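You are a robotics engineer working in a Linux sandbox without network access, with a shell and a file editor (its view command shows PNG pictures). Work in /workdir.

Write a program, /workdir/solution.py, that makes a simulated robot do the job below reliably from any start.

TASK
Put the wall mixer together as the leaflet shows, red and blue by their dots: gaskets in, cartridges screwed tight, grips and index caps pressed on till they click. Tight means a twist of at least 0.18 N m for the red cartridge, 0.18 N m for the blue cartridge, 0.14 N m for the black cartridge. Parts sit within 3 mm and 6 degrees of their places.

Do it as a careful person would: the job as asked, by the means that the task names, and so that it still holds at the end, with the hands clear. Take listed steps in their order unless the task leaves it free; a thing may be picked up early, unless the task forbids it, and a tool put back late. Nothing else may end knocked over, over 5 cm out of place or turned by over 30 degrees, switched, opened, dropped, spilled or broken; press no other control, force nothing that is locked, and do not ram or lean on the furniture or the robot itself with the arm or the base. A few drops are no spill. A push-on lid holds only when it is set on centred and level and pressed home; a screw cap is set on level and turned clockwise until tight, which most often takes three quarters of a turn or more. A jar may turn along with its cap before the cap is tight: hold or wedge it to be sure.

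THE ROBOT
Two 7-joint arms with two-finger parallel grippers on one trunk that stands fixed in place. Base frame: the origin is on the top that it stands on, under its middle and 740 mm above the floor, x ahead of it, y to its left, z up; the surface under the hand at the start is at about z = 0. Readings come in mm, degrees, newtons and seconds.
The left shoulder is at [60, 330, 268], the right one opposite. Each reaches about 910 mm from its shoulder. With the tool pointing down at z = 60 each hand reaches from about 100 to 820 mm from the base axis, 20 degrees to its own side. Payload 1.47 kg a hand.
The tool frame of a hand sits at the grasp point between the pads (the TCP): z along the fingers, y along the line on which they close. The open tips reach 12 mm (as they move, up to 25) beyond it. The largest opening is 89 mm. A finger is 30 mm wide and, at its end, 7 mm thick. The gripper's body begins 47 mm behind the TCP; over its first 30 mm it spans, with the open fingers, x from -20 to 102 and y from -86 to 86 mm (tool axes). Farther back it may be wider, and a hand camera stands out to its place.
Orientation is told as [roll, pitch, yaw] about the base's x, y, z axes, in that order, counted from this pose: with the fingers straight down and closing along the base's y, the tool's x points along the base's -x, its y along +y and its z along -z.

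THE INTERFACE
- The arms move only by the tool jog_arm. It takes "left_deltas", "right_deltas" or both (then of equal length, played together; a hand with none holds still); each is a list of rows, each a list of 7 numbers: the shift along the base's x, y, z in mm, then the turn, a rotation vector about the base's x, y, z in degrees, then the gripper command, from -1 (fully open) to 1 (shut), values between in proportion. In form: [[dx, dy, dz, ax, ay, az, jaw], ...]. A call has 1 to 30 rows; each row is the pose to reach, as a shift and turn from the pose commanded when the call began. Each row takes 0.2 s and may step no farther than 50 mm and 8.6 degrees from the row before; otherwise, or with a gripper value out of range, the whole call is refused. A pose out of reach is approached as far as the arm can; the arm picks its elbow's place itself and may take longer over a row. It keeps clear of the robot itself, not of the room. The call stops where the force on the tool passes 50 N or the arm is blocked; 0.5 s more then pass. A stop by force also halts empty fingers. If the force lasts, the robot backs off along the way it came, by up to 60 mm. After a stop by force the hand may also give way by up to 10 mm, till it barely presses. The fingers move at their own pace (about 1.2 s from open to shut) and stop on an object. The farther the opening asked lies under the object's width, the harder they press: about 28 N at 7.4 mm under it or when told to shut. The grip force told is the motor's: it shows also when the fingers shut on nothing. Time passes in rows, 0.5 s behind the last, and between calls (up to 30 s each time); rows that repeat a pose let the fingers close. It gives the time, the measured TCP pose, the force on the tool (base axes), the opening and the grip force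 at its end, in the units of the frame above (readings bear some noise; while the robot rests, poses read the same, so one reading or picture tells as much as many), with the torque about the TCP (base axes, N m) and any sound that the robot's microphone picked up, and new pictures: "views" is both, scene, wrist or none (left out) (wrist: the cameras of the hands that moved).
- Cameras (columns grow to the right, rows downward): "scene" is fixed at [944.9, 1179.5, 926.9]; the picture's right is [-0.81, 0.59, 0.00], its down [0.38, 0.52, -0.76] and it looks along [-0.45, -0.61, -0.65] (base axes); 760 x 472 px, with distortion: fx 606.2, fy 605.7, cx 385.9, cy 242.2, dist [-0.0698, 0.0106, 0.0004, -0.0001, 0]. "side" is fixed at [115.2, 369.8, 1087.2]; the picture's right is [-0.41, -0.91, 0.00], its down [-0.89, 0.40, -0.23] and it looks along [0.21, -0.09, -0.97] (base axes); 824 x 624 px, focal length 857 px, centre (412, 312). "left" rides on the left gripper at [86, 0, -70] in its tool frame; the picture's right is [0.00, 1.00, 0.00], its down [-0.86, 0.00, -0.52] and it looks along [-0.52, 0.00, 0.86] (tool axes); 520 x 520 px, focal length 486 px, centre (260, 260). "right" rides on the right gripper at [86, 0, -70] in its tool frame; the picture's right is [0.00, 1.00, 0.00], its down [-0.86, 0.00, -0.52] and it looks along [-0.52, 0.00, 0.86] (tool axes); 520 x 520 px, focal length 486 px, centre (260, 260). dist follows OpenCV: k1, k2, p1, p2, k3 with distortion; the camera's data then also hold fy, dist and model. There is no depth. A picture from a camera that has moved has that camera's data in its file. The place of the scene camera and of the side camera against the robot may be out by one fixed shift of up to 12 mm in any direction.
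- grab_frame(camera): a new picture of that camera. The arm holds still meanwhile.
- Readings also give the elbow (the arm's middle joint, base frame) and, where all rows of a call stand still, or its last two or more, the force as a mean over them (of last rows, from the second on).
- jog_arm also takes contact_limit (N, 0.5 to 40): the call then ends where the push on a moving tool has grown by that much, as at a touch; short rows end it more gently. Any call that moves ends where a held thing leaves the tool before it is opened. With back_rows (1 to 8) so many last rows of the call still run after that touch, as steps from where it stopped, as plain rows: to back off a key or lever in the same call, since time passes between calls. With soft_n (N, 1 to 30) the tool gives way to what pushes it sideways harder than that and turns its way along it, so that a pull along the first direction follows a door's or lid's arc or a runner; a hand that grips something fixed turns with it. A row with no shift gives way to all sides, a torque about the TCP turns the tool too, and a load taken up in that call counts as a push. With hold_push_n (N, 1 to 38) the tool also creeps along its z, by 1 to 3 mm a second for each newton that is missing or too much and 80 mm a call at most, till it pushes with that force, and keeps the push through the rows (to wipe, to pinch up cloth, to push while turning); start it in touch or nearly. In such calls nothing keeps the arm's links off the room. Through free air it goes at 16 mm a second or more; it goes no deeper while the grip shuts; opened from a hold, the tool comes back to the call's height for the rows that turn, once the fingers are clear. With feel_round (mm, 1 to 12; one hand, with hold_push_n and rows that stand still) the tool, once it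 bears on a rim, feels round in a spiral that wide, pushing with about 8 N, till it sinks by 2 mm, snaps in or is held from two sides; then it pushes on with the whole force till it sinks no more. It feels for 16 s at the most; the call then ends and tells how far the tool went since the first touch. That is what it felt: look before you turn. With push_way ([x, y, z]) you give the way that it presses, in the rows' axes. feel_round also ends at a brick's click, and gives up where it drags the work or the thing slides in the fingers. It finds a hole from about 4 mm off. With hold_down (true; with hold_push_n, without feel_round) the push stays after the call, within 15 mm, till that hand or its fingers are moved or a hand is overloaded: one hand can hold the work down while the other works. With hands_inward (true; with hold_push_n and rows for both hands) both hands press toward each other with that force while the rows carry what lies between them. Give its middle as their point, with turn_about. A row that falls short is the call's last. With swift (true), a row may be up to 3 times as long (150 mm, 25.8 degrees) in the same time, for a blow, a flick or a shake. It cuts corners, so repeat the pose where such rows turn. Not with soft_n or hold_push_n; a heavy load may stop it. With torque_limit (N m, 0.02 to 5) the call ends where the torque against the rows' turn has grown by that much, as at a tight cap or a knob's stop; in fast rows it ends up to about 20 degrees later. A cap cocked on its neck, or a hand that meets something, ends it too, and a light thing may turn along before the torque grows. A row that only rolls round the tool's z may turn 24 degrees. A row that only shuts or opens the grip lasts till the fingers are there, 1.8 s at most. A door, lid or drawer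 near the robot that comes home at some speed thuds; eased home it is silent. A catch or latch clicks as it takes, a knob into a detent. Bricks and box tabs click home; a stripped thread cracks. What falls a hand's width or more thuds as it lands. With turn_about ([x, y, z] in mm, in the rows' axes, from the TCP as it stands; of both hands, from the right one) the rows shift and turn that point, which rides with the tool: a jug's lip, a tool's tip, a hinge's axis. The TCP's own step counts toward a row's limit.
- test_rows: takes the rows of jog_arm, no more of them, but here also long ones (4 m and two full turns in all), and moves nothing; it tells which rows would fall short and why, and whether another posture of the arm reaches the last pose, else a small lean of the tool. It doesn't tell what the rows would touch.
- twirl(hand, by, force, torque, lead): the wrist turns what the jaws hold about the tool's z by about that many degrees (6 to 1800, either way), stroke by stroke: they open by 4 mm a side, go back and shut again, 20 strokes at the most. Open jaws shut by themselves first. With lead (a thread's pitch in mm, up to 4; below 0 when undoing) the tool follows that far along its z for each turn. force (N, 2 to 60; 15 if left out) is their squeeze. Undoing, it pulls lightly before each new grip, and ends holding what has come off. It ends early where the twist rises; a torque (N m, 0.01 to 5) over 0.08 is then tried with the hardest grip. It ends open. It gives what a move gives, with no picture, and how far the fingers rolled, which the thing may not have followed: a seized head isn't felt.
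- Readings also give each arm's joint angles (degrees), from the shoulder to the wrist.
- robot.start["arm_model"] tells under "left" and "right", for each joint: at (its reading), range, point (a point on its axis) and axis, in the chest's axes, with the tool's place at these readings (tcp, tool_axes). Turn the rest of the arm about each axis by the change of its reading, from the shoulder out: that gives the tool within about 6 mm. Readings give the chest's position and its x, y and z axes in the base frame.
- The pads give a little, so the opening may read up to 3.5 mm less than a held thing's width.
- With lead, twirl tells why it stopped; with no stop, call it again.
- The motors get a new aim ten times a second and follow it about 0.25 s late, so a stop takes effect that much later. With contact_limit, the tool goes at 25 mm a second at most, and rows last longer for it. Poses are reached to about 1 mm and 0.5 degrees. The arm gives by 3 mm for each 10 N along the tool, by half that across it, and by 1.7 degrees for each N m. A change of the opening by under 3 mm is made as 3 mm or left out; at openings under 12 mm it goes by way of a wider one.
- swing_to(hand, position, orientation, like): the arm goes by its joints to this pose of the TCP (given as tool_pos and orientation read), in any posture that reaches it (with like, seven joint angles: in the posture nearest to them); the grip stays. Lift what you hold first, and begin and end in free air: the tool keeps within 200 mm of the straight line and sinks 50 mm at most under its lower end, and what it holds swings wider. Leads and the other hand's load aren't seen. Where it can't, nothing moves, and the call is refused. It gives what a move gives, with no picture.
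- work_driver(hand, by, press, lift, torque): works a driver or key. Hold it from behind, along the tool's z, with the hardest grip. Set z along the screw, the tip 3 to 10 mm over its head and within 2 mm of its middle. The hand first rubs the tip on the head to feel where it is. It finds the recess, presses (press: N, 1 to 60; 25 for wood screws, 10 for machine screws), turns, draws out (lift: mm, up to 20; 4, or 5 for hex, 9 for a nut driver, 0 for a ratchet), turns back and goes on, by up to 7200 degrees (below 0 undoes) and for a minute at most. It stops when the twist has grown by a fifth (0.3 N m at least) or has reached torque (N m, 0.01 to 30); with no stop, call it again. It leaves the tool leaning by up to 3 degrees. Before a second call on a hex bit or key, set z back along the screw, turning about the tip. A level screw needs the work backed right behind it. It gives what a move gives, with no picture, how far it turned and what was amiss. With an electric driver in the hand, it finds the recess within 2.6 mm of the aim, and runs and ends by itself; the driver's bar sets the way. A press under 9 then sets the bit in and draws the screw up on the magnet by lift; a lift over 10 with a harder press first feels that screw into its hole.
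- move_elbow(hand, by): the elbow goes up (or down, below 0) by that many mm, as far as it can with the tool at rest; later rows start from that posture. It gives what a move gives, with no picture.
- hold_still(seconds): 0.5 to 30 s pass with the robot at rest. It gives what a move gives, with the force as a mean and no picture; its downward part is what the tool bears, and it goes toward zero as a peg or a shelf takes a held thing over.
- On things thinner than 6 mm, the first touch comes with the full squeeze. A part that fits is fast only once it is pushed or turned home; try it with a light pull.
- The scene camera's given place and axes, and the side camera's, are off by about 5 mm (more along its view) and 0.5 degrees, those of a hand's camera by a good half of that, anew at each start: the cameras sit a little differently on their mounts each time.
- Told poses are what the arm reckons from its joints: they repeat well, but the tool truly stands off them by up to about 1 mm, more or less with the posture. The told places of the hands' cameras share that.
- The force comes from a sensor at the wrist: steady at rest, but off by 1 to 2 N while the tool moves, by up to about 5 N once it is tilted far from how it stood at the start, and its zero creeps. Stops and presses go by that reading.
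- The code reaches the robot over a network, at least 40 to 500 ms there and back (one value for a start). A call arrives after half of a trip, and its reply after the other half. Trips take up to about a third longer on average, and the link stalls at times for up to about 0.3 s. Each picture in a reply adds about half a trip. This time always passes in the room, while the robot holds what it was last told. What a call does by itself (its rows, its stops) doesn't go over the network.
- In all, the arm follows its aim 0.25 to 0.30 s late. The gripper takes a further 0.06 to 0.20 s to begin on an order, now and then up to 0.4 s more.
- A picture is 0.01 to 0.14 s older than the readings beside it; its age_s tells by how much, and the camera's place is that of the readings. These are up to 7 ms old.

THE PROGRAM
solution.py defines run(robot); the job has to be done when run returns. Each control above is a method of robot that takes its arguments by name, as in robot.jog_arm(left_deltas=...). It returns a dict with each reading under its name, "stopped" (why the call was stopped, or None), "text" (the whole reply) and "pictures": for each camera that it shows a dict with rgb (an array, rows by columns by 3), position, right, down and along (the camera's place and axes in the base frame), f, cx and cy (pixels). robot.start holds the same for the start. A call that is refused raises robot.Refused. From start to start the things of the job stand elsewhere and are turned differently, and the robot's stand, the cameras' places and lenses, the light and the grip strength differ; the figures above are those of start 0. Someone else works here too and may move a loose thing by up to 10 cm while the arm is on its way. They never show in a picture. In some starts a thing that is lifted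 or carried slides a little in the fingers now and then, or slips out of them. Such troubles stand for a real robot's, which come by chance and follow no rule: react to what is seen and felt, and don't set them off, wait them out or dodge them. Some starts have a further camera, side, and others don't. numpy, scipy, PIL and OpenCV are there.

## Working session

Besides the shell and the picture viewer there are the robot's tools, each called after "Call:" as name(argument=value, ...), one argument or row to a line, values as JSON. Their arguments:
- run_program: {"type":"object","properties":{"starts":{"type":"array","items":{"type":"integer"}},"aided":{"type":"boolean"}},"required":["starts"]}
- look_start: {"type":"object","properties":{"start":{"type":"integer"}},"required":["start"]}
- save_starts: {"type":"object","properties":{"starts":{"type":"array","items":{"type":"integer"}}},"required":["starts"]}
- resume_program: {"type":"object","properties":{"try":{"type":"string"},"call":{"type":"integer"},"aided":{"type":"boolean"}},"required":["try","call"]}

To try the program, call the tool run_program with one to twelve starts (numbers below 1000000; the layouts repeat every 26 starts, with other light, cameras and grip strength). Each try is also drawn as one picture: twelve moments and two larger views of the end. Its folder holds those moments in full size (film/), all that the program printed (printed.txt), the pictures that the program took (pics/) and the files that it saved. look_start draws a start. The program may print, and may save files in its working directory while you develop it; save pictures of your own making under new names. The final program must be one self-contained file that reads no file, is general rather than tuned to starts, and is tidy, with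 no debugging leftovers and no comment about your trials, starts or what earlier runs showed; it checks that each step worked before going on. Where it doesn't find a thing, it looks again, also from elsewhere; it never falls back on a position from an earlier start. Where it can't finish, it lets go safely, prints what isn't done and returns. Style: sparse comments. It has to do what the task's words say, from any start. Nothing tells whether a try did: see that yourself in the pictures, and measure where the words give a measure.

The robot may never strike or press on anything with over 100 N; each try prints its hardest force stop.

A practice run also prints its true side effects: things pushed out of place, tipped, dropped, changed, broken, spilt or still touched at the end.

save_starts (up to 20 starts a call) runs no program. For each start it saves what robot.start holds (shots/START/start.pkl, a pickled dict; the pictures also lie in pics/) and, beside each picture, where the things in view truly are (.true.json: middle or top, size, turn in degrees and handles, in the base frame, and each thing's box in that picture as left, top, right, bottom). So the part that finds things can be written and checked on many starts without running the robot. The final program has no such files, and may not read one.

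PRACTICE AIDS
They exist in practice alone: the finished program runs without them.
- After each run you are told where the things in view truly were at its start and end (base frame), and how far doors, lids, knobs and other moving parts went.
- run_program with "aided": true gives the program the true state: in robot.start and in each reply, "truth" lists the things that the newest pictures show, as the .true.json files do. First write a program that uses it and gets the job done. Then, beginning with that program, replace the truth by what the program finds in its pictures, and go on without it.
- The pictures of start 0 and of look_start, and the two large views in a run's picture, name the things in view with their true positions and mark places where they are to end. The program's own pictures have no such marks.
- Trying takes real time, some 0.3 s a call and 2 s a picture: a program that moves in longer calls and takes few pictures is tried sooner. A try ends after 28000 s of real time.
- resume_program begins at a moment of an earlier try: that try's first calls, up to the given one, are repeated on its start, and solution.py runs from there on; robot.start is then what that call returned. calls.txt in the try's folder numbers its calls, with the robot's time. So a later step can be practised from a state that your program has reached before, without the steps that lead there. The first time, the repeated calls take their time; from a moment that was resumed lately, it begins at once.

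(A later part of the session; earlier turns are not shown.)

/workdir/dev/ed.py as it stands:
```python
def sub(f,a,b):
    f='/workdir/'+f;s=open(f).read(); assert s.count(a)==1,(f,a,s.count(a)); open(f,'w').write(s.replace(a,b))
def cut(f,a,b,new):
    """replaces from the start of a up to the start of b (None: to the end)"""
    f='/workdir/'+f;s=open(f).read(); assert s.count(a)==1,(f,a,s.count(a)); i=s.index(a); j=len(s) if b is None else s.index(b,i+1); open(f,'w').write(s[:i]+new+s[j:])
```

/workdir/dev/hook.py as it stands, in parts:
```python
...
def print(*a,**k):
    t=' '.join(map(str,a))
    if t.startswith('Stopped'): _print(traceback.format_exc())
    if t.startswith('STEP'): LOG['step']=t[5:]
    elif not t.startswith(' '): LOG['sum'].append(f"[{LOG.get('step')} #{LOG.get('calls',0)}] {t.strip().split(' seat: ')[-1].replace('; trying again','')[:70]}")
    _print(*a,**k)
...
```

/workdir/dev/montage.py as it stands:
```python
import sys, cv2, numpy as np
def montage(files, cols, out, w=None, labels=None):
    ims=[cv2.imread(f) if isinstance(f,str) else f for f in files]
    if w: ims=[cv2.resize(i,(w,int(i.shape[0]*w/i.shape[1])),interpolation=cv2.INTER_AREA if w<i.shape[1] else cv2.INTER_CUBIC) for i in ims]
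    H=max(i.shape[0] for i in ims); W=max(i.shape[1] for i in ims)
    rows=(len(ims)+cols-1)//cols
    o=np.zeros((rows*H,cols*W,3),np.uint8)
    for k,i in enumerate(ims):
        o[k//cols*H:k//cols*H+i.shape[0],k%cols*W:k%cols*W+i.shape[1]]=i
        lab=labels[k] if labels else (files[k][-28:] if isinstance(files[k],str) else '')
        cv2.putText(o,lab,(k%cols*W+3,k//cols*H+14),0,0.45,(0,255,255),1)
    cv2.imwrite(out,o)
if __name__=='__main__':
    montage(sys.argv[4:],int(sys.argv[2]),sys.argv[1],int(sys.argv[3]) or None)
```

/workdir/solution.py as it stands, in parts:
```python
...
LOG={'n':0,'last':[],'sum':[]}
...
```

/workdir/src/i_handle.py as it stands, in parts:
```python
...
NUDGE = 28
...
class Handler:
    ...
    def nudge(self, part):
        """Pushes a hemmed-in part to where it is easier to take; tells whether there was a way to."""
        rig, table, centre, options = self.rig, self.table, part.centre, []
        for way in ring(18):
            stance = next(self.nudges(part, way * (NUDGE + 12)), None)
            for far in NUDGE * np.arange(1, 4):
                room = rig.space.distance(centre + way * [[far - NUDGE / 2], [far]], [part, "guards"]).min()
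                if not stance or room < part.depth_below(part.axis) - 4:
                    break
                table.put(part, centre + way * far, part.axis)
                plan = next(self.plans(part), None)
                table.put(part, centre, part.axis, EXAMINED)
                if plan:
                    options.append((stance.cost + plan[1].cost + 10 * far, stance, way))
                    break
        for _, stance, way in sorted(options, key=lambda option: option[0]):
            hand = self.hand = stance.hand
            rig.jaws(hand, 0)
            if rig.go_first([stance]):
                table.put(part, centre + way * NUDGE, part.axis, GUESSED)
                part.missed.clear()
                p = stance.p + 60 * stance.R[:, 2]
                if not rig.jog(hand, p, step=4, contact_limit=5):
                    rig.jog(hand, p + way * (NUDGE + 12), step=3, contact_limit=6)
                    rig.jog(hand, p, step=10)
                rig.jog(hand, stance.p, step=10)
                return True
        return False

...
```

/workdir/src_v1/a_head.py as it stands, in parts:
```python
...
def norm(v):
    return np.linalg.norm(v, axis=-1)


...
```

```bash
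cd /workdir && export OMP_NUM_THREADS=1 OPENBLAS_NUM_THREADS=1; PYTHONPATH=dev python3 - <<'E'
from ed import *
sub('src/i_handle.py','''                    options.append((stance.cost + plan[1].cost + 10 * far, stance, way))
''','''                    back = any(norm(centre + way * NUDGE - place) < NUDGE - 1 for place in part.former_places)
                    options.append((stance.cost + plan[1].cost + 10 * far + 1000 * back, stance, way))
''')
sub('src/i_handle.py','''                part.missed.clear()
                p = stance.p + 60 * stance.R[:, 2]
''','''                part.former_places.append(centre)
                part.missed.clear()
                p = stance.p + 60 * stance.R[:, 2]
''')
E
timeout 400 ./py dev/t_layout.py known 3 1 3 | cut -c1-250; wc -l tmp/a.txt tmp/b.txt
```

```text
nudge [-69.  59.   5.] ['rfit:cap', 'cal6', 'nudge']
nudge [-48.  77.   5.] ['cal6', 'nudge', 'nudge']
nudge [-74.  86.   5.] ['nudge', 'nudge', 'nudge']
3 L18 [ 310. -185.] -45 ok | UNSEEN blue cap rfit:gask rfit:gask rlay:cart rstand:cart rfit:cart rlay:cart rstand:cart rfit:cart rstand:cart rfit:cart rfit:slee rfit:slee rstand:slee 140s
known ok 1 bad 0
  24 tmp/a.txt
  32 tmp/b.txt
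  56 total
```

```bash
cd /workdir && while pgrep -f t_layout.py >/dev/null; do sleep 5; pgrep -f "python3 dev/t_layout" >/dev/null || break; done; wc -l tmp/a.txt tmp/b.txt
```

```text
  26 tmp/a.txt
  35 tmp/b.txt
  61 total
```

```bash
cd /workdir && ps aux | grep "[t]_layout" | cut -c1-200; tail -2 tmp/a.txt tmp/b.txt 2>/dev/null || tail -n 2 tmp/a.txt tmp/b.txt
```

```text
==> tmp/a.txt <==
24 L1 [ 295. -350.] -90 ok | rlay:cart nudge rstand:slee rstand:slee 96s
25 L19 [ 310. -185.] -45 ok | UNSEEN red cap rstand:gask rstand:cap 54s

==> tmp/b.txt <==
33 L20 [-142. -450.] 90 ok | rstand:grip rstand:grip 32s
34 L14 [348. 288.] 225 ok | llay:cart llay:cart lstand:dive 35s
```

```bash
cd /workdir && while kill -0 5508 2>/dev/null || kill -0 5510 2>/dev/null; do sleep 10; done; grep -hv " ok |" tmp/a.txt tmp/b.txt | cut -c1-330; grep -h " ok |" tmp/a.txt tmp/b.txt | grep "UN\|ONE\|nudge\|seat\|cal\|sweep" | cut -c1-220
```

```text
Still running in the background as job /tmp/bash_jobs.1000/2afd50e97eaf (pid 5912).
```

```bash
cd /workdir && wc -l tmp/a.txt tmp/b.txt; grep -hv " ok |" tmp/a.txt tmp/b.txt | cut -c1-330; grep -h " ok |" tmp/a.txt tmp/b.txt | grep "UN\|ONE\|nudge\|seat\|cal\|sweep" | cut -c1-220
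```

```text
  58 tmp/a.txt
  51 tmp/b.txt
 109 total
3 L18 [ 310. -185.] -45 LOST too many tries have failed ('cap', 'blue') [-69.  59.   5.] | UNSEEN blue cap rlay:cart rlay:cart rstand:slee nudge nudge nudge nudge nudge nudge nudge nudge nudge 637s
28 L18 [ 310. -185.] -45 LOST too many tries have failed ('cap', 'blue') [-69.  59.   5.] | UNSEEN blue cap rlay:cart rlay:cart rstand:slee nudge nudge nudge nudge nudge nudge nudge nudge nudge 550s
5 L7 [-206.   -6.] 45 LOST the mixer is nowhere to be seen None None |  14s
13 L11 [-313. -253.] 45 LOST the mixer is nowhere to be seen None None |  5s
22 L15 [-206.   -6.] 45 LOST the mixer is nowhere to be seen None None |  7s
25 L1 [-242.  -50.] 90 LOST no hand can get at the gasket ('gasket', 'blue') [-162. -277.   20.] | rstand:gask lfit:gask gasket, blue seat: no way to the seat; trying again gasket, blue seat: there is no way to a free spot for the ga nudge 59s
26 L2 [-342.  350.] 90 LOST the mixer is nowhere to be seen None None |  5s
any ok 45 bad 5
23 L0 [ 310. -185.] -45 ok | UNSEEN red cap rlay:cart nudge nudge nudge rstand:cap rstand:cap 123s
24 L1 [ 295. -350.] -90 ok | rlay:cart nudge rstand:slee rstand:slee 96s
25 L19 [ 310. -185.] -45 ok | UNSEEN red cap rstand:gask rstand:cap 54s
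31 L0 [ 310. -185.] -45 ok | UNSEEN red cap rlay:cart nudge nudge nudge rstand:cap rstand:cap 78s
32 L0 [ 310. -185.] -45 ok | UNSEEN red cap rlay:cart nudge nudge nudge rstand:cap rstand:cap 85s
38 L19 [ 310. -185.] -45 ok | UNSEEN red cap rstand:gask rstand:cap 60s
43 L0 [ 310. -185.] -45 ok | UNSEEN red cap rlay:cart nudge nudge nudge rstand:cap rstand:cap 80s
47 L19 [ 310. -185.] -45 ok | UNSEEN red cap rstand:gask rstand:cap 56s
4 L16 [-206.  147.] 135 ok | cal2 cal5 llay:cart llay:cart llay:cart llay:cart lstand:slee lstand:cap lstand:cap 123s
7 L21 [-242.  200.] 90 ok | lstand:gask UNCONF gasket UNCONF gasket lstand:gask lfree:cart llay:cart llay:cart rfit:cart lstand:slee lstand:cap 115s
24 L1 [ 242. -550.] 270 ok | rstand:gask rlay:cart UNCONF sleeve UNCONF sleeve 40s
36 L8 [313. -41.] 315 ok | UNSEEN red cap rstand:gask rstand:gask rlay:cart rstand:cap lfit:cap nudge nudge rstand:cap 85s
37 L21 [-277.  288.] 135 ok | UNSEEN blue cap lfree:cart llay:cart lstand:cap 68s
40 L15 [-242.  253.] 135 ok | llay:cart llay:cart cal0 cal0 nudge lstand:cap 91s
41 L17 [-192. -150.] 90 ok | rlay:cart rlay:cart cartridge, blue seat: no way to the seat; trying again cartridge, blue seat: no way to the seat; trying again cartridge, blue seat: no way to the seat; trying again cartri
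48 L10 [-277. -218.] 45 ok | UNSEEN sleeve rlay:cart rlay:cart rstand:slee rstand:grip 73s
```

```bash
cd /workdir && kill 5508 2>/dev/null; export OMP_NUM_THREADS=1 OPENBLAS_NUM_THREADS=1; (timeout 560 ./py dev/t_kin.py drop 71 60 | tail -n 4 | cut -c1-250) & timeout 560 ./py dev/t_kin.py move 72 90 | tail -n 6 | cut -c1-250; wait; ./build; awk 'length>120{print FNR}' solution.py; grep -c "pickle\|truth\|LOG" solution.py
```

```text
4 L 12 sleeve [204. 178.  20.] [181. -73.  20.] [-1.   0.1 -0. ] ok ['look3', 'llay', 'look3', 'llay', 'look3', 'lstand', 'lfit'] 6s
36 L 15 gasket [347. 338.   2.] [-35. -85.   2.] [0. 0. 1.] ok ['look3', 'nudge', 'look3', 'nudge', 'look3', 'nudge', 'look3', 'rstand', 'lfit'] 17s
drop ok 60 bad 0 []
27 L 9 red cartridge [ 424. -221.   14.] [-129.  133.   14.] [-0.9 -0.4 -0.1] ok ['look3', 'rlay', 'look3', 'rlay', 'look3', 'rlay', 'look3', 'rstand', 'rfit'] 18s
move ok 88 bad 0 []
1967 solution.py
0
```

Call:
run_program(
  starts=[24,25,5219,5201,5202,5214],
)

```text
start 24: the program ran to its end; ended at 1247 s after 400 calls; force stops 0; side effects: none; picture: runs/064_start24/film.png
truly, at the start (base frame, mm): fibre gasket middle [468.0, 541.0, 20.0], turned -97.0 degrees; chrome sleeve middle [181.0, 218.0, 16.0], turned -18.0 degrees; fibre gasket middle [459.0, 472.0, 20.0], turned -97.0 degrees; chrome sleeve middle [220.0, 114.0, 16.0], turned -142.0 degrees; chrome sleeve middle [32.0, 150.0, 16.0], turned -66.0 degrees; red cartridge middle [349.0, 330.0, 15.0], turned 143.0 degrees; red banded grip middle [94.0, -104.0, 15.0], turned 83.0 degrees; red index cap middle [429.0, 696.0, 5.0], turned 49.0 degrees; blue cartridge middle [526.0, 559.0, 32.0], turned -80.0 degrees; blue banded grip middle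 [160.0, 20.0, 15.0], turned 55.0 degrees; blue index cap middle [684.0, 503.0, 5.0], turned 172.0 degrees; black cartridge middle [599.0, 368.0, 13.0], turned -54.0 degrees; black diverter grip middle [113.0, 66.0, 14.0], turned -20.0 degrees; wall mixer leaflet middle [572.0, 58.0, 133.0], turned -151.0 degrees; cartridge block middle [490.0, 503.0, 11.0], turned -97.0 degrees
truly, at the end (base frame, mm): fibre gasket middle [298.0, 157.0, 98.0], turned -172.0 degrees; chrome sleeve middle [409.0, 266.0, 104.0], turned -48.0 degrees; fibre gasket middle [409.0, 267.0, 98.0], turned -146.0 degrees; chrome sleeve middle [299.0, 157.0, 104.0], turned -111.0 degrees; chrome sleeve middle [353.0, 211.0, 104.0], turned 54.0 degrees; red cartridge middle [409.0, 267.0, 112.0], turned 86.0 degrees; red banded grip middle [409.0, 267.0, 142.0], turned 129.0 degrees; red index cap middle [409.0, 267.0, 156.0], turned -12.0 degrees; blue cartridge middle [298.0, 157.0, 112.0], turned -82.0 degrees; blue banded grip middle [298.0, 157.0, 142.0], turned 103.0 degrees; blue index cap middle [298.0, 157.0, 156.0], turned -174.0 degrees; black cartridge middle [354.0, 212.0, 111.0], turned 58.0 degrees; black diverter grip middle [354.0, 212.0, 140.0], turned -6.0 degrees

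start 25: the program ran to its end; ended at 1113 s after 408 calls; force stops 0; side effects: none; picture: runs/064_start25/film.png
truly, at the start (base frame, mm): fibre gasket middle [54.0, -168.0, 20.0], turned -32.0 degrees; chrome sleeve middle [187.0, -289.0, 16.0], turned 112.0 degrees; fibre gasket middle [114.0, -205.0, 20.0], turned -32.0 degrees; chrome sleeve middle [273.0, -445.0, 16.0], turned -82.0 degrees; chrome sleeve middle [329.0, -389.0, 16.0], turned -59.0 degrees; red cartridge middle [149.0, -43.0, 13.0], turned 88.0 degrees; red banded grip middle [693.0, -421.0, 15.0], turned 27.0 degrees; red index cap middle [115.0, 180.0, 5.0], turned -147.0 degrees; blue cartridge middle [165.0, 120.0, 13.0], turned -114.0 degrees; blue banded grip middle [436.0, -402.0, 15.0], turned -44.0 degrees; blue index cap middle [-1.0, 131.0, 5.0], turned 95.0 degrees; black cartridge middle [242.0, 64.0, 13.0], turned 65.0 degrees; black diverter grip middle [594.0, -357.0, 14.0], turned -134.0 degrees; wall mixer leaflet middle [557.0, -47.0, 133.0], turned -63.0 degrees
truly, at the end (base frame, mm): chrome sleeve middle [319.0, -176.0, 104.0], turned 112.0 degrees; chrome sleeve middle [374.0, -232.0, 104.0], turned -37.0 degrees; chrome sleeve middle [263.0, -121.0, 104.0], turned -44.0 degrees; red cartridge middle [263.0, -122.0, 112.0], turned -79.0 degrees; red banded grip middle [263.0, -122.0, 142.0], turned 146.0 degrees; red index cap middle [263.0, -122.0, 156.0], turned -134.0 degrees; blue cartridge middle [373.0, -232.0, 112.0], turned 27.0 degrees; blue banded grip middle [373.0, -232.0, 142.0], turned 0.0 degrees; blue index cap middle [373.0, -232.0, 156.0], turned 19.0 degrees; black cartridge middle [318.0, -177.0, 111.0], turned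 -60.0 degrees; black diverter grip middle [318.0, -177.0, 140.0], turned -149.0 degrees

start 5219: the program ran to its end; ended at 1363 s after 493 calls; force stops 0; side effects: none; picture: runs/064_start5219/film.png
truly, at the start (base frame, mm): fibre gasket middle [52.0, -133.0, 20.0], turned -48.0 degrees; chrome sleeve middle [259.0, -426.0, 16.0], turned -40.0 degrees; fibre gasket middle [99.0, -184.0, 20.0], turned -48.0 degrees; chrome sleeve middle [604.0, -492.0, 16.0], turned 138.0 degrees; chrome sleeve middle [501.0, -519.0, 16.0], turned 41.0 degrees; red cartridge middle [156.0, -166.0, 32.0], turned -48.0 degrees; red banded grip middle [572.0, -337.0, 15.0], turned 177.0 degrees; red index cap middle [-124.0, 51.0, 5.0], turned -124.0 degrees; blue cartridge middle [123.0, 118.0, 13.0], turned -70.0 degrees; blue banded grip middle [462.0, -353.0, 15.0], turned 45.0 degrees; blue index cap middle [63.0, 94.0, 5.0], turned 163.0 degrees; black cartridge middle [149.0, -16.0, 13.0], turned -83.0 degrees; black diverter grip middle [503.0, -286.0, 14.0], turned 105.0 degrees; wall mixer leaflet middle [518.0, -69.0, 133.0], turned -44.0 degrees; cartridge block middle [95.0, -141.0, 11.0], turned -48.0 degrees
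truly, at the end (base frame, mm): fibre gasket middle [263.0, -122.0, 98.0], turned -6.0 degrees; chrome sleeve middle [374.0, -232.0, 104.0], turned 4.0 degrees; fibre gasket middle [373.0, -232.0, 98.0], turned -47.0 degrees; chrome sleeve middle [262.0, -122.0, 104.0], turned -147.0 degrees; chrome sleeve middle [318.0, -177.0, 104.0], turned 116.0 degrees; red cartridge middle [263.0, -122.0, 112.0], turned 10.0 degrees; red banded grip middle [263.0, -122.0, 142.0], turned -93.0 degrees; red index cap middle [263.0, -122.0, 156.0], turned -153.0 degrees; blue cartridge middle [373.0, -232.0, 112.0], turned 27.0 degrees; blue banded grip middle [373.0, -232.0, 142.0], turned 45.0 degrees; blue index cap middle [373.0, -232.0, 156.0], turned 133.0 degrees; black cartridge middle [318.0, -177.0, 111.0], turned 76.0 degrees; black diverter grip middle [318.0, -177.0, 140.0], turned 104.0 degrees
gasket, red seat: the part slipped out of the fingers; trying again

start 5201: the program ran to its end; ended at 1409 s after 553 calls; force stops 1, the hardest at 60 N; side effects: none; picture: runs/064_start5201/film.png
truly, at the start (base frame, mm): fibre gasket middle [212.0, -53.0, 20.0], turned -90.0 degrees; chrome sleeve middle [156.0, -327.0, 16.0], turned 150.0 degrees; fibre gasket middle [212.0, -123.0, 20.0], turned -90.0 degrees; chrome sleeve middle [68.0, -541.0, 16.0], turned 136.0 degrees; chrome sleeve middle [157.0, -530.0, 16.0], turned -60.0 degrees; red cartridge middle [287.0, -194.0, 15.0], turned 93.0 degrees; red banded grip middle [368.0, -763.0, 15.0], turned 140.0 degrees; red index cap middle [131.0, -5.0, 5.0], turned -22.0 degrees; blue cartridge middle [447.0, -158.0, 13.0], turned 11.0 degrees; blue banded grip middle [370.0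, -511.0, 15.0], turned 31.0 degrees; blue index cap middle [374.0, -20.0, 5.0], turned -100.0 degrees; black cartridge middle [353.0, -94.0, 13.0], turned -37.0 degrees; black diverter grip middle [249.0, -609.0, 14.0], turned 8.0 degrees; wall mixer leaflet middle [570.0, -426.0, 133.0], turned -84.0 degrees; cartridge block middle [238.0, -88.0, 11.0], turned -90.0 degrees
truly, at the end (base frame, mm): fibre gasket middle [300.0, -428.0, 98.0], turned -110.0 degrees; chrome sleeve middle [300.0, -351.0, 104.0], turned 58.0 degrees; fibre gasket middle [300.0, -272.0, 98.0], turned -106.0 degrees; chrome sleeve middle [300.0, -429.0, 104.0], turned 136.0 degrees; chrome sleeve middle [299.0, -272.0, 104.0], turned -1.0 degrees; red cartridge middle [300.0, -272.0, 112.0], turned -109.0 degrees; red banded grip middle [300.0, -272.0, 142.0], turned -164.0 degrees; red index cap middle [300.0, -272.0, 156.0], turned -57.0 degrees; blue cartridge middle [300.0, -428.0, 112.0], turned 103.0 degrees; blue banded grip middle [300.0, -428.0, 142.0], turned 16.0 degrees; blue index cap middle [300.0, -428.0, 156.0], turned -144.0 degrees; black cartridge middle [300.0, -350.0, 111.0], turned 72.0 degrees; black diverter grip middle [300.0, -350.0, 140.0], turned 53.0 degrees
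cartridge, red seat: the part slipped out of the fingers; trying again
cartridge, blue seat: stopped (right hand): the force on the tool passed its limit at 60 N (the readings are from after the stop); the commanded pose is now the measured one; trying again
cartridge, blue seat: the part slipped out of the fingers; trying again
cartridge, blue seat: the part slipped out of the fingers; trying again

start 5202: the program ran to its end; ended at 1209 s after 424 calls; force stops 0; side effects: none; picture: runs/064_start5202/film.png
truly, at the start (base frame, mm): fibre gasket middle [660.0, -278.0, 20.0], turned 148.0 degrees; chrome sleeve middle [470.0, -167.0, 16.0], turned -6.0 degrees; fibre gasket middle [601.0, -241.0, 20.0], turned 148.0 degrees; chrome sleeve middle [405.0, 16.0, 16.0], turned -140.0 degrees; chrome sleeve middle [58.0, -176.0, 16.0], turned 146.0 degrees; red cartridge middle [544.0, -383.0, 15.0], turned -42.0 degrees; red banded grip middle [218.0, -82.0, 15.0], turned 124.0 degrees; red index cap middle [710.0, -479.0, 5.0], turned -38.0 degrees; blue cartridge middle [642.0, -523.0, 13.0], turned 177.0 degrees; blue banded grip middle [189.0, -277.0, 15.0], turned -25.0 degrees; blue index cap middle [667.0, -621.0, 5.0], turned 109.0 degrees; black cartridge middle [591.0, -428.0, 13.0], turned -10.0 degrees; black diverter grip middle [325.0, -86.0, 14.0], turned 172.0 degrees; wall mixer leaflet middle [317.0, -561.0, 133.0], turned 151.0 degrees
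truly, at the end (base frame, mm): fibre gasket middle [445.0, -373.0, 98.0], turned 133.0 degrees; chrome sleeve middle [389.0, -318.0, 104.0], turned -6.0 degrees; fibre gasket middle [334.0, -263.0, 98.0], turned 102.0 degrees; chrome sleeve middle [334.0, -263.0, 104.0], turned -125.0 degrees; chrome sleeve middle [444.0, -373.0, 104.0], turned -4.0 degrees; red cartridge middle [444.0, -373.0, 112.0], turned -64.0 degrees; red banded grip middle [444.0, -373.0, 142.0], turned 80.0 degrees; red index cap middle [444.0, -373.0, 156.0], turned -23.0 degrees; blue cartridge middle [334.0, -263.0, 112.0], turned 146.0 degrees; blue banded grip middle [334.0, -263.0, 142.0], turned -14.0 degrees; blue index cap middle [334.0, -263.0, 156.0], turned 65.0 degrees; black cartridge middle [389.0, -318.0, 111.0], turned 135.0 degrees; black diverter grip middle [389.0, -318.0, 140.0], turned 157.0 degrees

start 5214: the program ran to its end; ended at 1226 s after 457 calls; force stops 0; side effects: none; picture: runs/064_start5214/film.png
truly, at the start (base frame, mm): fibre gasket middle [528.0, 614.0, 20.0], turned -149.0 degrees; chrome sleeve middle [351.0, 417.0, 16.0], turned -25.0 degrees; fibre gasket middle [468.0, 578.0, 20.0], turned -149.0 degrees; chrome sleeve middle [211.0, 121.0, 16.0], turned 176.0 degrees; chrome sleeve middle [311.0, 29.0, 16.0], turned -110.0 degrees; red cartridge middle [577.0, 307.0, 13.0], turned 163.0 degrees; red banded grip middle [281.0, -70.0, 15.0], turned -4.0 degrees; red index cap middle [768.0, 652.0, 5.0], turned -24.0 degrees; blue cartridge middle [751.0, 418.0, 13.0], turned -41.0 degrees; blue banded grip middle [263.0, 197.0, 15.0], turned 145.0 degrees; blue index cap middle [697.0, 394.0, 5.0], turned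 127.0 degrees; black cartridge middle [634.0, 498.0, 13.0], turned -36.0 degrees; black diverter grip middle [127.0, 238.0, 14.0], turned 70.0 degrees; wall mixer leaflet middle [641.0, 110.0, 133.0], turned -138.0 degrees; cartridge block middle [511.0, 573.0, 11.0], turned -149.0 degrees
truly, at the end (base frame, mm): fibre gasket middle [369.0, 228.0, 98.0], turned 134.0 degrees; chrome sleeve middle [424.0, 283.0, 104.0], turned -55.0 degrees; fibre gasket middle [480.0, 338.0, 98.0], turned 176.0 degrees; chrome sleeve middle [370.0, 228.0, 104.0], turned -169.0 degrees; chrome sleeve middle [479.0, 339.0, 104.0], turned -65.0 degrees; red cartridge middle [479.0, 338.0, 112.0], turned -17.0 degrees; red banded grip middle [479.0, 338.0, 142.0], turned 71.0 degrees; red index cap middle [479.0, 338.0, 156.0], turned -56.0 degrees; blue cartridge middle [369.0, 228.0, 112.0], turned 57.0 degrees; blue banded grip middle [369.0, 228.0, 142.0], turned -170.0 degrees; blue index cap middle [369.0, 228.0, 156.0], turned 39.0 degrees; black cartridge middle [424.0, 283.0, 111.0], turned 61.0 degrees; black diverter grip middle [424.0, 283.0, 140.0], turned 131.0 degrees
```

```bash
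cd /workdir && ls runs/064_start25/pics | grep png | tr '\n' ' '; echo; ls runs/064_start5201/pics | grep png | tr '\n' ' '; echo; grep -n -i "stop" runs/064_start5201/calls.txt | head -5; sed -n 150,235p runs/064_start5201/calls.txt | awk '{printf "%s:%s:%s ", $1,$2,substr($4,1,5)}'; ls runs/064_start5201/film
```

```text
000_left.png 000_right.png 000_scene.png 000_side.png 006_right.png 016_right.png 020_right.png 022_right.png 024_right.png 027_right.png 029_right.png 032_right.png 034_right.png 037_right.png 039_right.png 041_right.png 045_right.png 047_right.png 050_right.png 055_right.png 066_right.png 068_right.png 076_right.png 079_right.png 092_right.png 104_right.png 106_right.png 114_right.png 117_right.png 128_right.png 131_right.png 133_right.png 137_right.png 155_right.png 177_right.png 180_right.png 182_right.png 185_right.png 201_right.png 223_right.png 225_right.png 227_right.png 232_right.png 248_right.png 271_right.png 292_right.png 317_right.png 336_right.png 358_right.png 379_right.png 400_right.png 423_right.png 437_right.png 
000_left.png 000_right.png 000_scene.png 000_side.png 006_right.png 010_right.png 012_right.png 014_right.png 017_right.png 019_right.png 021_right.png 024_right.png 026_right.png 029_right.png 031_right.png 033_right.png 036_right.png 038_right.png 041_right.png 045_right.png 055_right.png 057_right.png 065_right.png 067_right.png 078_right.png 093_right.png 096_right.png 103_right.png 105_right.png 116_right.png 119_right.png 121_right.png 125_right.png 139_right.png 142_right.png 144_right.png 147_right.png 160_right.png 162_right.png 165_right.png 167_right.png 169_right.png 172_right.png 174_right.png 177_right.png 193_right.png 216_right.png 218_right.png 221_right.png 224_right.png 239_right.png 264_right.png 267_right.png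 270_right.png 273_right.png 286_right.png 289_right.png 291_right.png 295_right.png 313_right.png 323_right.png 325_right.png 327_right.png 330_right.png 340_right.png 344_right.png 347_right.png 349_right.png 351_right.png 353_right.png 355_right.png 358_right.png 381_right.png 394_right.png 413_right.png 415_right.png 418_right.png 429_right.png 431_right.png 434_right.png 437_right.png 453_right.png 471_right.png 485_right.png 504_right.png 525_right.png 546_right.png 568_right.png 588_right.png 
150:282.5:jog_a 151:283.9:jog_a 152:286.3:jog_a 153:292.1:jog_a 154:294.9:jog_a 155:297.5:jog_a 156:298.8:jog_a 157:301.9:jog_a 158:305.1:swing 159:306.2:swing 160:307.0:jog_a 161:307.1:grab_ 162:309.1:jog_a 163:312.1:jog_a 164:313.5:jog_a 165:314.9:jog_a 166:317.3:jog_a 167:323.6:jog_a 168:325.2:jog_a 169:327.9:jog_a 170:329.1:jog_a 171:329.9:jog_a 172:330.9:jog_a 173:402.8:twirl 174:404.0:jog_a 175:405.8:jog_a 176:407.4:jog_a 177:408.2:jog_a 178:411.3:jog_a 179:412.7:jog_a 180:416.9:swing 181:417.0:grab_ 182:422.6:swing 183:422.7:grab_ 184:426.0:swing 185:426.1:grab_ 186:432.1:swing 187:433.7:jog_a 188:433.8:grab_ 189:435.7:jog_a 190:438.7:jog_a 191:440.1:jog_a 192:441.5:jog_a 193:443.9:jog_a 194:449.8:jog_a 195:452.6:jog_a 196:455.3:jog_a 197:456.5:jog_a 198:459.7:jog_a 199:462.6:swing 200:464.5:swing 201:465.3:jog_a 202:465.4:grab_ 203:467.4:jog_a 204:470.4:jog_a 205:471.8:jog_a 206:473.2:jog_a 207:475.6:jog_a 208:481.5:jog_a 209:483.1:jog_a 210:485.3:jog_a 211:490.3:jog_a 212:491.3:jog_a 213:492.1:jog_a 214:492.9:jog_a 215:555.6:twirl 216:579.8:twirl 217:580.8:jog_a 218:582.6:jog_a 219:584.2:jog_a 220:585.0:jog_a 221:588.3:jog_a 222:589.7:jog_a 223:595.1:swing 224:595.2:grab_ 225:600.8:swing 226:601.9:swing 227:602.0:grab_ 228:603.4:swing 229:606.5:swing 230:606.6:grab_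 231:612.5:swing 232:613.9:jog_a 233:614.0:grab_ 234:616.0:jog_a 235:619.0:jog_a 00_0s.png
01_36s.png
02_82s.png
03_125s.png
04_185s.png
05_266s.png
06_331s.png
07_585s.png
08_808s.png
09_1063s.png
10_1245s.png
11_1409s.png
```

```bash
cd /workdir && python3 dev/montage.py tmp/m.png 4 380 runs/064_start25/pics/{076,079,114,117}_right.png; ./build dev/hook.py
```

```text
2055 solution.py
```

View /workdir/tmp/m.png

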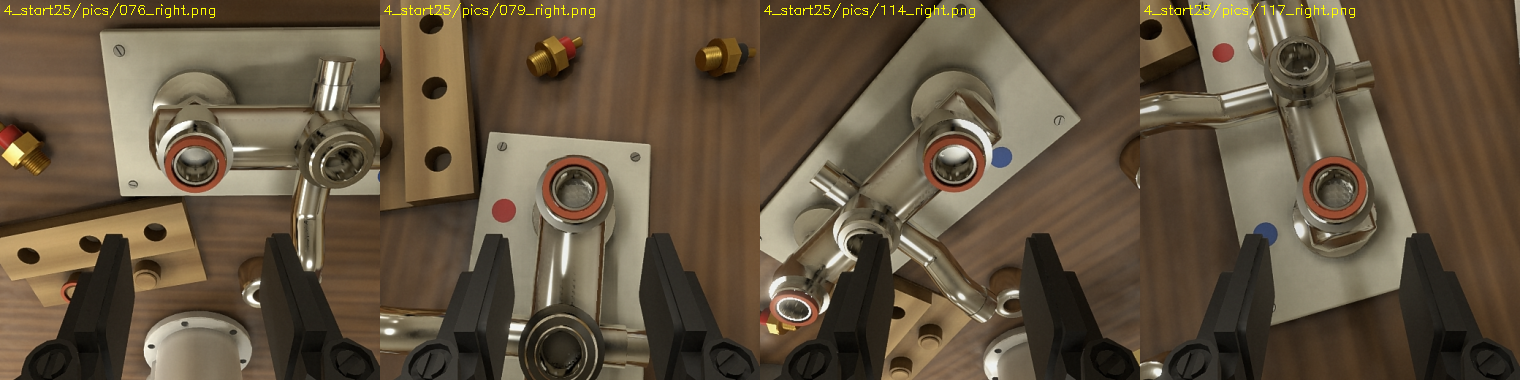

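Call:
run_program(
  starts=[5201,25],
  aided=true,
)

```text
start 5201: the program ran to its end; ended at 1300 s after 505 calls; force stops 0; side effects: none; picture: runs/065_start5201/film.png
truly, at the start (base frame, mm): fibre gasket middle [212.0, -53.0, 20.0], turned -90.0 degrees; chrome sleeve middle [156.0, -327.0, 16.0], turned 150.0 degrees; fibre gasket middle [212.0, -123.0, 20.0], turned -90.0 degrees; chrome sleeve middle [68.0, -541.0, 16.0], turned 136.0 degrees; chrome sleeve middle [157.0, -530.0, 16.0], turned -60.0 degrees; red cartridge middle [287.0, -194.0, 15.0], turned 93.0 degrees; red banded grip middle [368.0, -763.0, 15.0], turned 140.0 degrees; red index cap middle [131.0, -5.0, 5.0], turned -22.0 degrees; blue cartridge middle [447.0, -158.0, 13.0], turned 11.0 degrees; blue banded grip middle [370.0, -511.0, 15.0], turned 31.0 degrees; blue index cap middle [374.0, -20.0, 5.0], turned -100.0 degrees; black cartridge middle [353.0, -94.0, 13.0], turned -37.0 degrees; black diverter grip middle [249.0, -609.0, 14.0], turned 8.0 degrees; wall mixer leaflet middle [570.0, -426.0, 133.0], turned -84.0 degrees; cartridge block middle [238.0, -88.0, 11.0], turned -90.0 degrees
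truly, at the end (base frame, mm): fibre gasket middle [300.0, -428.0, 98.0], turned -104.0 degrees; chrome sleeve middle [301.0, -350.0, 104.0], turned 58.0 degrees; fibre gasket middle [300.0, -272.0, 98.0], turned -103.0 degrees; chrome sleeve middle [300.0, -427.0, 104.0], turned 137.0 degrees; chrome sleeve middle [301.0, -272.0, 104.0], turned -15.0 degrees; red cartridge middle [300.0, -272.0, 112.0], turned -19.0 degrees; red banded grip middle [300.0, -272.0, 142.0], turned -161.0 degrees; red index cap middle [300.0, -272.0, 156.0], turned -53.0 degrees; blue cartridge middle [300.0, -428.0, 112.0], turned -94.0 degrees; blue banded grip middle [300.0, -428.0, 142.0], turned 30.0 degrees; blue index cap middle [300.0, -428.0, 156.0], turned 155.0 degrees; black cartridge middle [300.0, -350.0, 111.0], turned 129.0 degrees; black diverter grip middle [300.0, -350.0, 140.0], turned 53.0 degrees
                                                                                                                                                                                                                                                                                                                                                                                                                                                                                                                                                                                                                                                                                                                                                                                                                                                                                                                                                                                                                                                                                                                                                                                                                                                                                                                                                                                                                                                                                                                                           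                                                                                                                                                                                                                                                                                                                                                                                                                                                                                                                                                                                                                                                                                                                                                                                                                                                                               
SUMMARY t=1300 cpu=105 [cartridge blue 1 #229] the part slipped out of the fingers | [sleeve black 0 #314] unconfirmed sleeve | [sleeve black 1 #329] unconfirmed sleeve

start 25: the program ran to its end; ended at 1172 s after 435 calls; force stops 0; side effects: none; picture: runs/065_start25/film.png
truly, at the start (base frame, mm): fibre gasket middle [54.0, -168.0, 20.0], turned -32.0 degrees; chrome sleeve middle [187.0, -289.0, 16.0], turned 112.0 degrees; fibre gasket middle [114.0, -205.0, 20.0], turned -32.0 degrees; chrome sleeve middle [273.0, -445.0, 16.0], turned -82.0 degrees; chrome sleeve middle [329.0, -389.0, 16.0], turned -59.0 degrees; red cartridge middle [149.0, -43.0, 13.0], turned 88.0 degrees; red banded grip middle [693.0, -421.0, 15.0], turned 27.0 degrees; red index cap middle [115.0, 180.0, 5.0], turned -147.0 degrees; blue cartridge middle [165.0, 120.0, 13.0], turned -114.0 degrees; blue banded grip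 middle [436.0, -402.0, 15.0], turned -44.0 degrees; blue index cap middle [-1.0, 131.0, 5.0], turned 95.0 degrees; black cartridge middle [242.0, 64.0, 13.0], turned 65.0 degrees; black diverter grip middle [594.0, -357.0, 14.0], turned -134.0 degrees; wall mixer leaflet middle [557.0, -47.0, 133.0], turned -63.0 degrees
truly, at the end (base frame, mm): chrome sleeve middle [318.0, -177.0, 104.0], turned 112.0 degrees; chrome sleeve middle [373.0, -232.0, 104.0], turned -37.0 degrees; chrome sleeve middle [264.0, -121.0, 104.0], turned -43.0 degrees; red cartridge middle [263.0, -122.0, 112.0], turned -3.0 degrees; red banded grip middle [263.0, -122.0, 142.0], turned 57.0 degrees; red index cap middle [263.0, -122.0, 156.0], turned 167.0 degrees; blue cartridge middle [373.0, -232.0, 112.0], turned 28.0 degrees; blue banded grip middle [373.0, -232.0, 142.0], turned -30.0 degrees; blue index cap middle [373.0, -232.0, 156.0], turned 19.0 degrees; black cartridge middle [318.0, -177.0, 111.0], turned -120.0 degrees; black diverter grip middle [318.0, -177.0, 140.0], turned -59.0 degrees
                                                                                                                                                                                                                                                                                                                                                                                                                                                                                                                                                                                                                                                                                                                                                                                                                                                                                                                                                                                                                                                                                                                                                                                                                                                                                                                                            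                                                                                                                                                                                                                                                                                                                                                                                                                                                                                                                                                                                                                                                                                                                                                                                                                                                                                                                                                                                                                                                                                                                                                                         
SUMMARY t=1172 cpu=74 [gasket blue 0 #76] the part slipped out of the fingers
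```

```bash
cd /workdir && sed -n 222,345p runs/064_start5201/calls.txt | awk '{printf "%s:%s:%s ", $1,$2,substr($4,1,2)}'; python3 dev/montage.py tmp/m.png 5 300 runs/064_start5201/pics/{264,273,286,289,291,295,313,323,325,327,330,340,344,347,358}_right.png
```

```text
222:589.7:jo 223:595.1:sw 224:595.2:gr 225:600.8:sw 226:601.9:sw 227:602.0:gr 228:603.4:sw 229:606.5:sw 230:606.6:gr 231:612.5:sw 232:613.9:jo 233:614.0:gr 234:616.0:jo 235:619.0:jo 236:620.2:jo 237:621.6:jo 238:624.0:jo 239:629.7:jo 240:632.5:jo 241:635.1:jo 242:636.3:jo 243:639.3:jo 244:646.1:sw 245:646.2:gr 246:652.3:sw 247:652.4:gr 248:656.1:sw 249:656.1:gr 250:663.2:sw 251:664.7:sw 252:665.5:jo 253:665.5:gr 254:667.3:jo 255:670.3:jo 256:671.7:jo 257:673.1:jo 258:675.5:jo 259:687.2:jo 260:690.0:jo 261:692.6:jo 262:693.8:jo 263:696.9:jo 264:699.5:sw 265:701.8:jo 266:705.1:sw 267:707.6:sw 268:710.2:sw 269:711.0:jo 270:711.1:gr 271:713.2:jo 272:716.2:jo 273:717.6:jo 274:719.0:jo 275:721.4:jo 276:722.5:jo 277:725.5:jo 278:726.7:sw 279:726.8:gr 280:732.4:sw 281:732.5:gr 282:735.7:sw 283:735.8:gr 284:741.3:sw 285:742.5:jo 286:742.6:gr 287:744.6:jo 288:747.6:jo 289:749.0:jo 290:750.4:jo 291:752.8:jo 292:754.7:jo 293:755.9:jo 294:758.1:jo 295:761.9:sw 296:762.0:gr 297:767.5:sw 298:768.7:sw 299:768.7:gr 300:770.0:sw 301:773.1:sw 302:773.2:gr 303:778.4:sw 304:778.5:gr 305:785.8:sw 306:785.9:gr 307:792.0:sw 308:792.0:gr 309:795.7:sw 310:795.8:gr 311:801.8:sw 312:803.0:jo 313:803.1:gr 314:805.1:jo 315:808.1:jo 316:809.5:jo 317:810.9:jo 318:813.3:jo 319:819.0:jo 320:820.6:jo 321:823.2:jo 322:824.4:jo 323:825.2:jo 324:826.2:jo 325:898.7:tw 326:899.5:jo 327:901.3:jo 328:902.7:jo 329:903.5:jo 330:906.6:jo 331:908.0:jo 332:915.3:sw 333:916.9:jo 334:917.0:gr 335:919.0:jo 336:922.0:jo 337:923.4:jo 338:924.4:jo 339:927.2:jo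 340:931.6:jo 341:934.4:jo 342:937.2:jo 343:938.4:jo 344:941.6:jo 345:943.0:sw 
```

View /workdir/tmp/m.png

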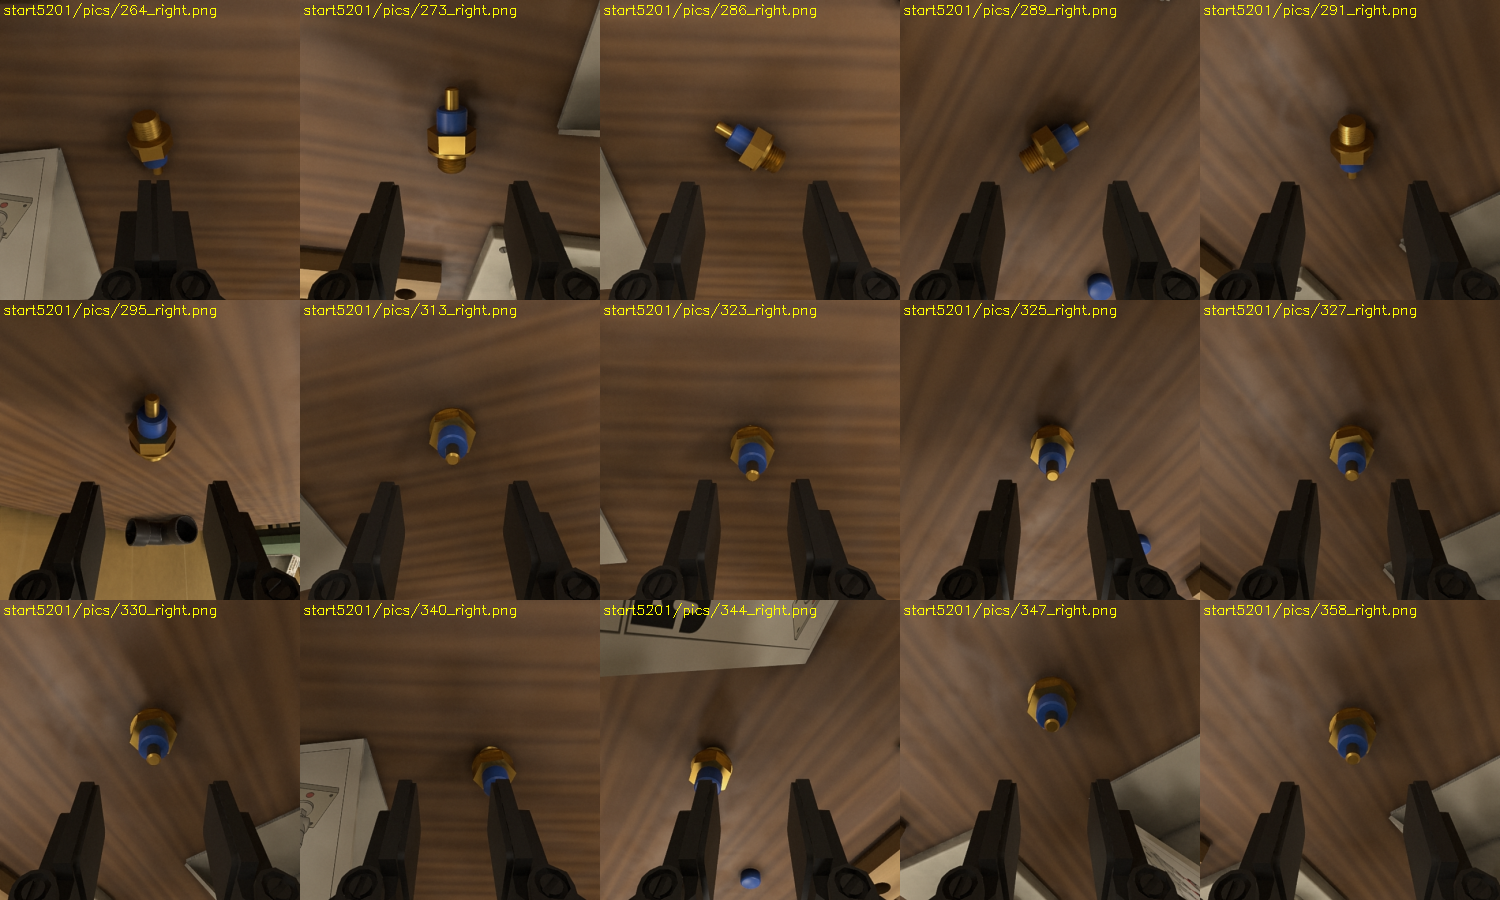

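```bash
cd /workdir && cat > dev/probe.py <<'E'

def run(robot):
    import pickle
    s=robot.start;print(s['text'][:900])
    pickle.dump({k:v for k,v in s.items() if k!='pictures'},open('state.pkl','wb'))
    for c in ('scene','side','right'):
        with contextlib.suppress(Exception): robot.grab_frame(camera=c)
E
./build dev/probe.py
```

```text
1974 solution.py
```

Call:
resume_program(
  try="064_start5201",
  call=264,
)

```text
start 5201: the program ran to its end; ended at 700 s after 3 calls; force stops 1, the hardest at 60 N; side effects: none; picture: runs/066_start5201/film.png
truly, at the start (base frame, mm): fibre gasket middle [212.0, -53.0, 20.0], turned -90.0 degrees; chrome sleeve middle [156.0, -327.0, 16.0], turned 150.0 degrees; fibre gasket middle [212.0, -123.0, 20.0], turned -90.0 degrees; chrome sleeve middle [68.0, -541.0, 16.0], turned 136.0 degrees; chrome sleeve middle [157.0, -530.0, 16.0], turned -60.0 degrees; red cartridge middle [287.0, -194.0, 15.0], turned 93.0 degrees; red banded grip middle [368.0, -763.0, 15.0], turned 140.0 degrees; red index cap middle [131.0, -5.0, 5.0], turned -22.0 degrees; blue cartridge middle [447.0, -158.0, 13.0], turned 11.0 degrees; blue banded grip middle [370.0, -511.0, 15.0], turned 31.0 degrees; blue index cap middle [374.0, -20.0, 5.0], turned -100.0 degrees; black cartridge middle [353.0, -94.0, 13.0], turned -37.0 degrees; black diverter grip middle [249.0, -609.0, 14.0], turned 8.0 degrees; wall mixer leaflet middle [570.0, -426.0, 133.0], turned -84.0 degrees; cartridge block middle [238.0, -88.0, 11.0], turned -90.0 degrees
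truly, at the end (base frame, mm): fibre gasket middle [300.0, -428.0, 98.0], turned -109.0 degrees; chrome sleeve middle [156.0, -327.0, 16.0], turned 150.0 degrees; fibre gasket middle [300.0, -272.0, 98.0], turned -106.0 degrees; chrome sleeve middle [68.0, -541.0, 16.0], turned 136.0 degrees; chrome sleeve middle [157.0, -530.0, 16.0], turned -60.0 degrees; red cartridge middle [300.0, -272.0, 112.0], turned -109.0 degrees; red banded grip middle [368.0, -763.0, 15.0], turned 140.0 degrees; red index cap middle [131.0, -5.0, 5.0], turned -22.0 degrees; blue cartridge middle [503.0, -80.0, 26.0], turned -180.0 degrees; blue banded grip middle [370.0, -511.0, 15.0], turned 31.0 degrees; blue index cap middle [374.0, -20.0, 5.0], turned -100.0 degrees; black cartridge middle [300.0, -350.0, 111.0], turned 72.0 degrees; black diverter grip middle [249.0, -609.0, 14.0], turned 8.0 degrees; cartridge block middle [238.0, -88.0, 11.0], turned -90.0 degrees; pipe elbow middle [640.0, 210.0, 24.0], turned 120.0 degrees; wall mixer leaflet middle [570.0, -426.0, 133.0], turned -84.0 degrees
time_s: 699.5
left_tool_pos: [247.7, 261.5, 559.7]
left_orientation: [-0.2, 0.0, 160.1]
left_ft_force: [0.3, -0.1, 0.5]
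left_torque: [0.01, 0.03, 0.0]
left_grip_width: 88.8
left_gripper_force: 0.2
left_joint angles: [18.8, -31.9, 0.7, 86.4, 0.2, 125.5, -0.5]
left_elbow: [-45.0, 364.8, 545.0]
right_tool_pos: [446.6, -19.4, 31.3]
right_orientation: [-35.4, 58.6, 142.1]
right_ft_force: [0.1, -0.2, 0.0]
right_torque: [0.01, 0.06, 0.06]
right_grip_width: 43.9
right_gripper_force: 0.1
right_joint angles: [116.0, 52.3, -61.5, 133.1, -112.9, 19.0, -154.4]
right_elbow: [-6.9, -88.0, 427.9]
chest position: [-0.1, -0.1, 267.9]
chest axes: [[1.0, 0.0, 0.0], [0.0, 1.0, 0.0], [0.0, 0.0, 1.0]]
stops so far: 1, the hardest at 60 N
stopped (right hand): the force on the tool passed its limit at 60 N (the readings are from after the stop); the commanded pose is now the measured one
```

Call:
resume_program(
  try="064_start5201",
  call=263,
)

```text
start 5201: the program ran to its end; ended at 697 s after 3 calls; force stops 0; side effects: none; picture: runs/067_start5201/film.png
truly, at the start (base frame, mm): fibre gasket middle [212.0, -53.0, 20.0], turned -90.0 degrees; chrome sleeve middle [156.0, -327.0, 16.0], turned 150.0 degrees; fibre gasket middle [212.0, -123.0, 20.0], turned -90.0 degrees; chrome sleeve middle [68.0, -541.0, 16.0], turned 136.0 degrees; chrome sleeve middle [157.0, -530.0, 16.0], turned -60.0 degrees; red cartridge middle [287.0, -194.0, 15.0], turned 93.0 degrees; red banded grip middle [368.0, -763.0, 15.0], turned 140.0 degrees; red index cap middle [131.0, -5.0, 5.0], turned -22.0 degrees; blue cartridge middle [447.0, -158.0, 13.0], turned 11.0 degrees; blue banded grip middle [370.0, -511.0, 15.0], turned 31.0 degrees; blue index cap middle [374.0, -20.0, 5.0], turned -100.0 degrees; black cartridge middle [353.0, -94.0, 13.0], turned -37.0 degrees; black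 diverter grip middle [249.0, -609.0, 14.0], turned 8.0 degrees; wall mixer leaflet middle [570.0, -426.0, 133.0], turned -84.0 degrees; cartridge block middle [238.0, -88.0, 11.0], turned -90.0 degrees
truly, at the end (base frame, mm): fibre gasket middle [300.0, -428.0, 98.0], turned -109.0 degrees; chrome sleeve middle [156.0, -327.0, 16.0], turned 150.0 degrees; fibre gasket middle [300.0, -272.0, 98.0], turned -106.0 degrees; chrome sleeve middle [68.0, -541.0, 16.0], turned 136.0 degrees; chrome sleeve middle [157.0, -530.0, 16.0], turned -60.0 degrees; red cartridge middle [300.0, -272.0, 112.0], turned -109.0 degrees; red banded grip middle [368.0, -763.0, 15.0], turned 140.0 degrees; red index cap middle [131.0, -5.0, 5.0], turned -22.0 degrees; blue cartridge middle [503.0, -80.0, 26.0], turned -180.0 degrees; blue banded grip middle [370.0, -511.0, 15.0], turned 31.0 degrees; blue index cap middle [374.0, -20.0, 5.0], turned -100.0 degrees; black cartridge middle [300.0, -350.0, 111.0], turned 72.0 degrees; black diverter grip middle [249.0, -609.0, 14.0], turned 8.0 degrees; cartridge block middle [238.0, -88.0, 11.0], turned -90.0 degrees; pipe elbow middle [640.0, 210.0, 24.0], turned 120.0 degrees; wall mixer leaflet middle [570.0, -426.0, 133.0], turned -84.0 degrees
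time_s: 696.9
left_tool_pos: [247.8, 261.6, 559.7]
left_orientation: [-0.2, 0.0, 160.1]
left_ft_force: [0.1, 0.0, 0.5]
left_torque: [0.0, 0.01, 0.0]
left_grip_width: 88.8
left_gripper_force: 0.2
left_joint angles: [18.8, -31.9, 0.6, 86.4, 0.2, 125.5, -0.5]
left_elbow: [-44.0, 364.8, 545.0]
right_tool_pos: [427.5, -79.9, 49.9]
right_orientation: [-0.4, 67.4, 179.6]
right_ft_force: [0.3, -0.3, 0.0]
right_torque: [0.02, 0.08, 0.09]
right_grip_width: 43.9
right_gripper_force: 0.1
right_joint angles: [129.1, 61.3, -70.7, 141.8, -123.1, 12.5, -154.5]
right_elbow: [-68.9, -93.0, 392.9]
right joints allow a turn about the tool's z of: [360.0, 0.0]
chest position: [-0.1, -0.1, 267.9]
chest axes: [[1.0, 0.0, 0.0], [0.0, 1.0, 0.0], [0.0, 0.0, 1.0]]
```

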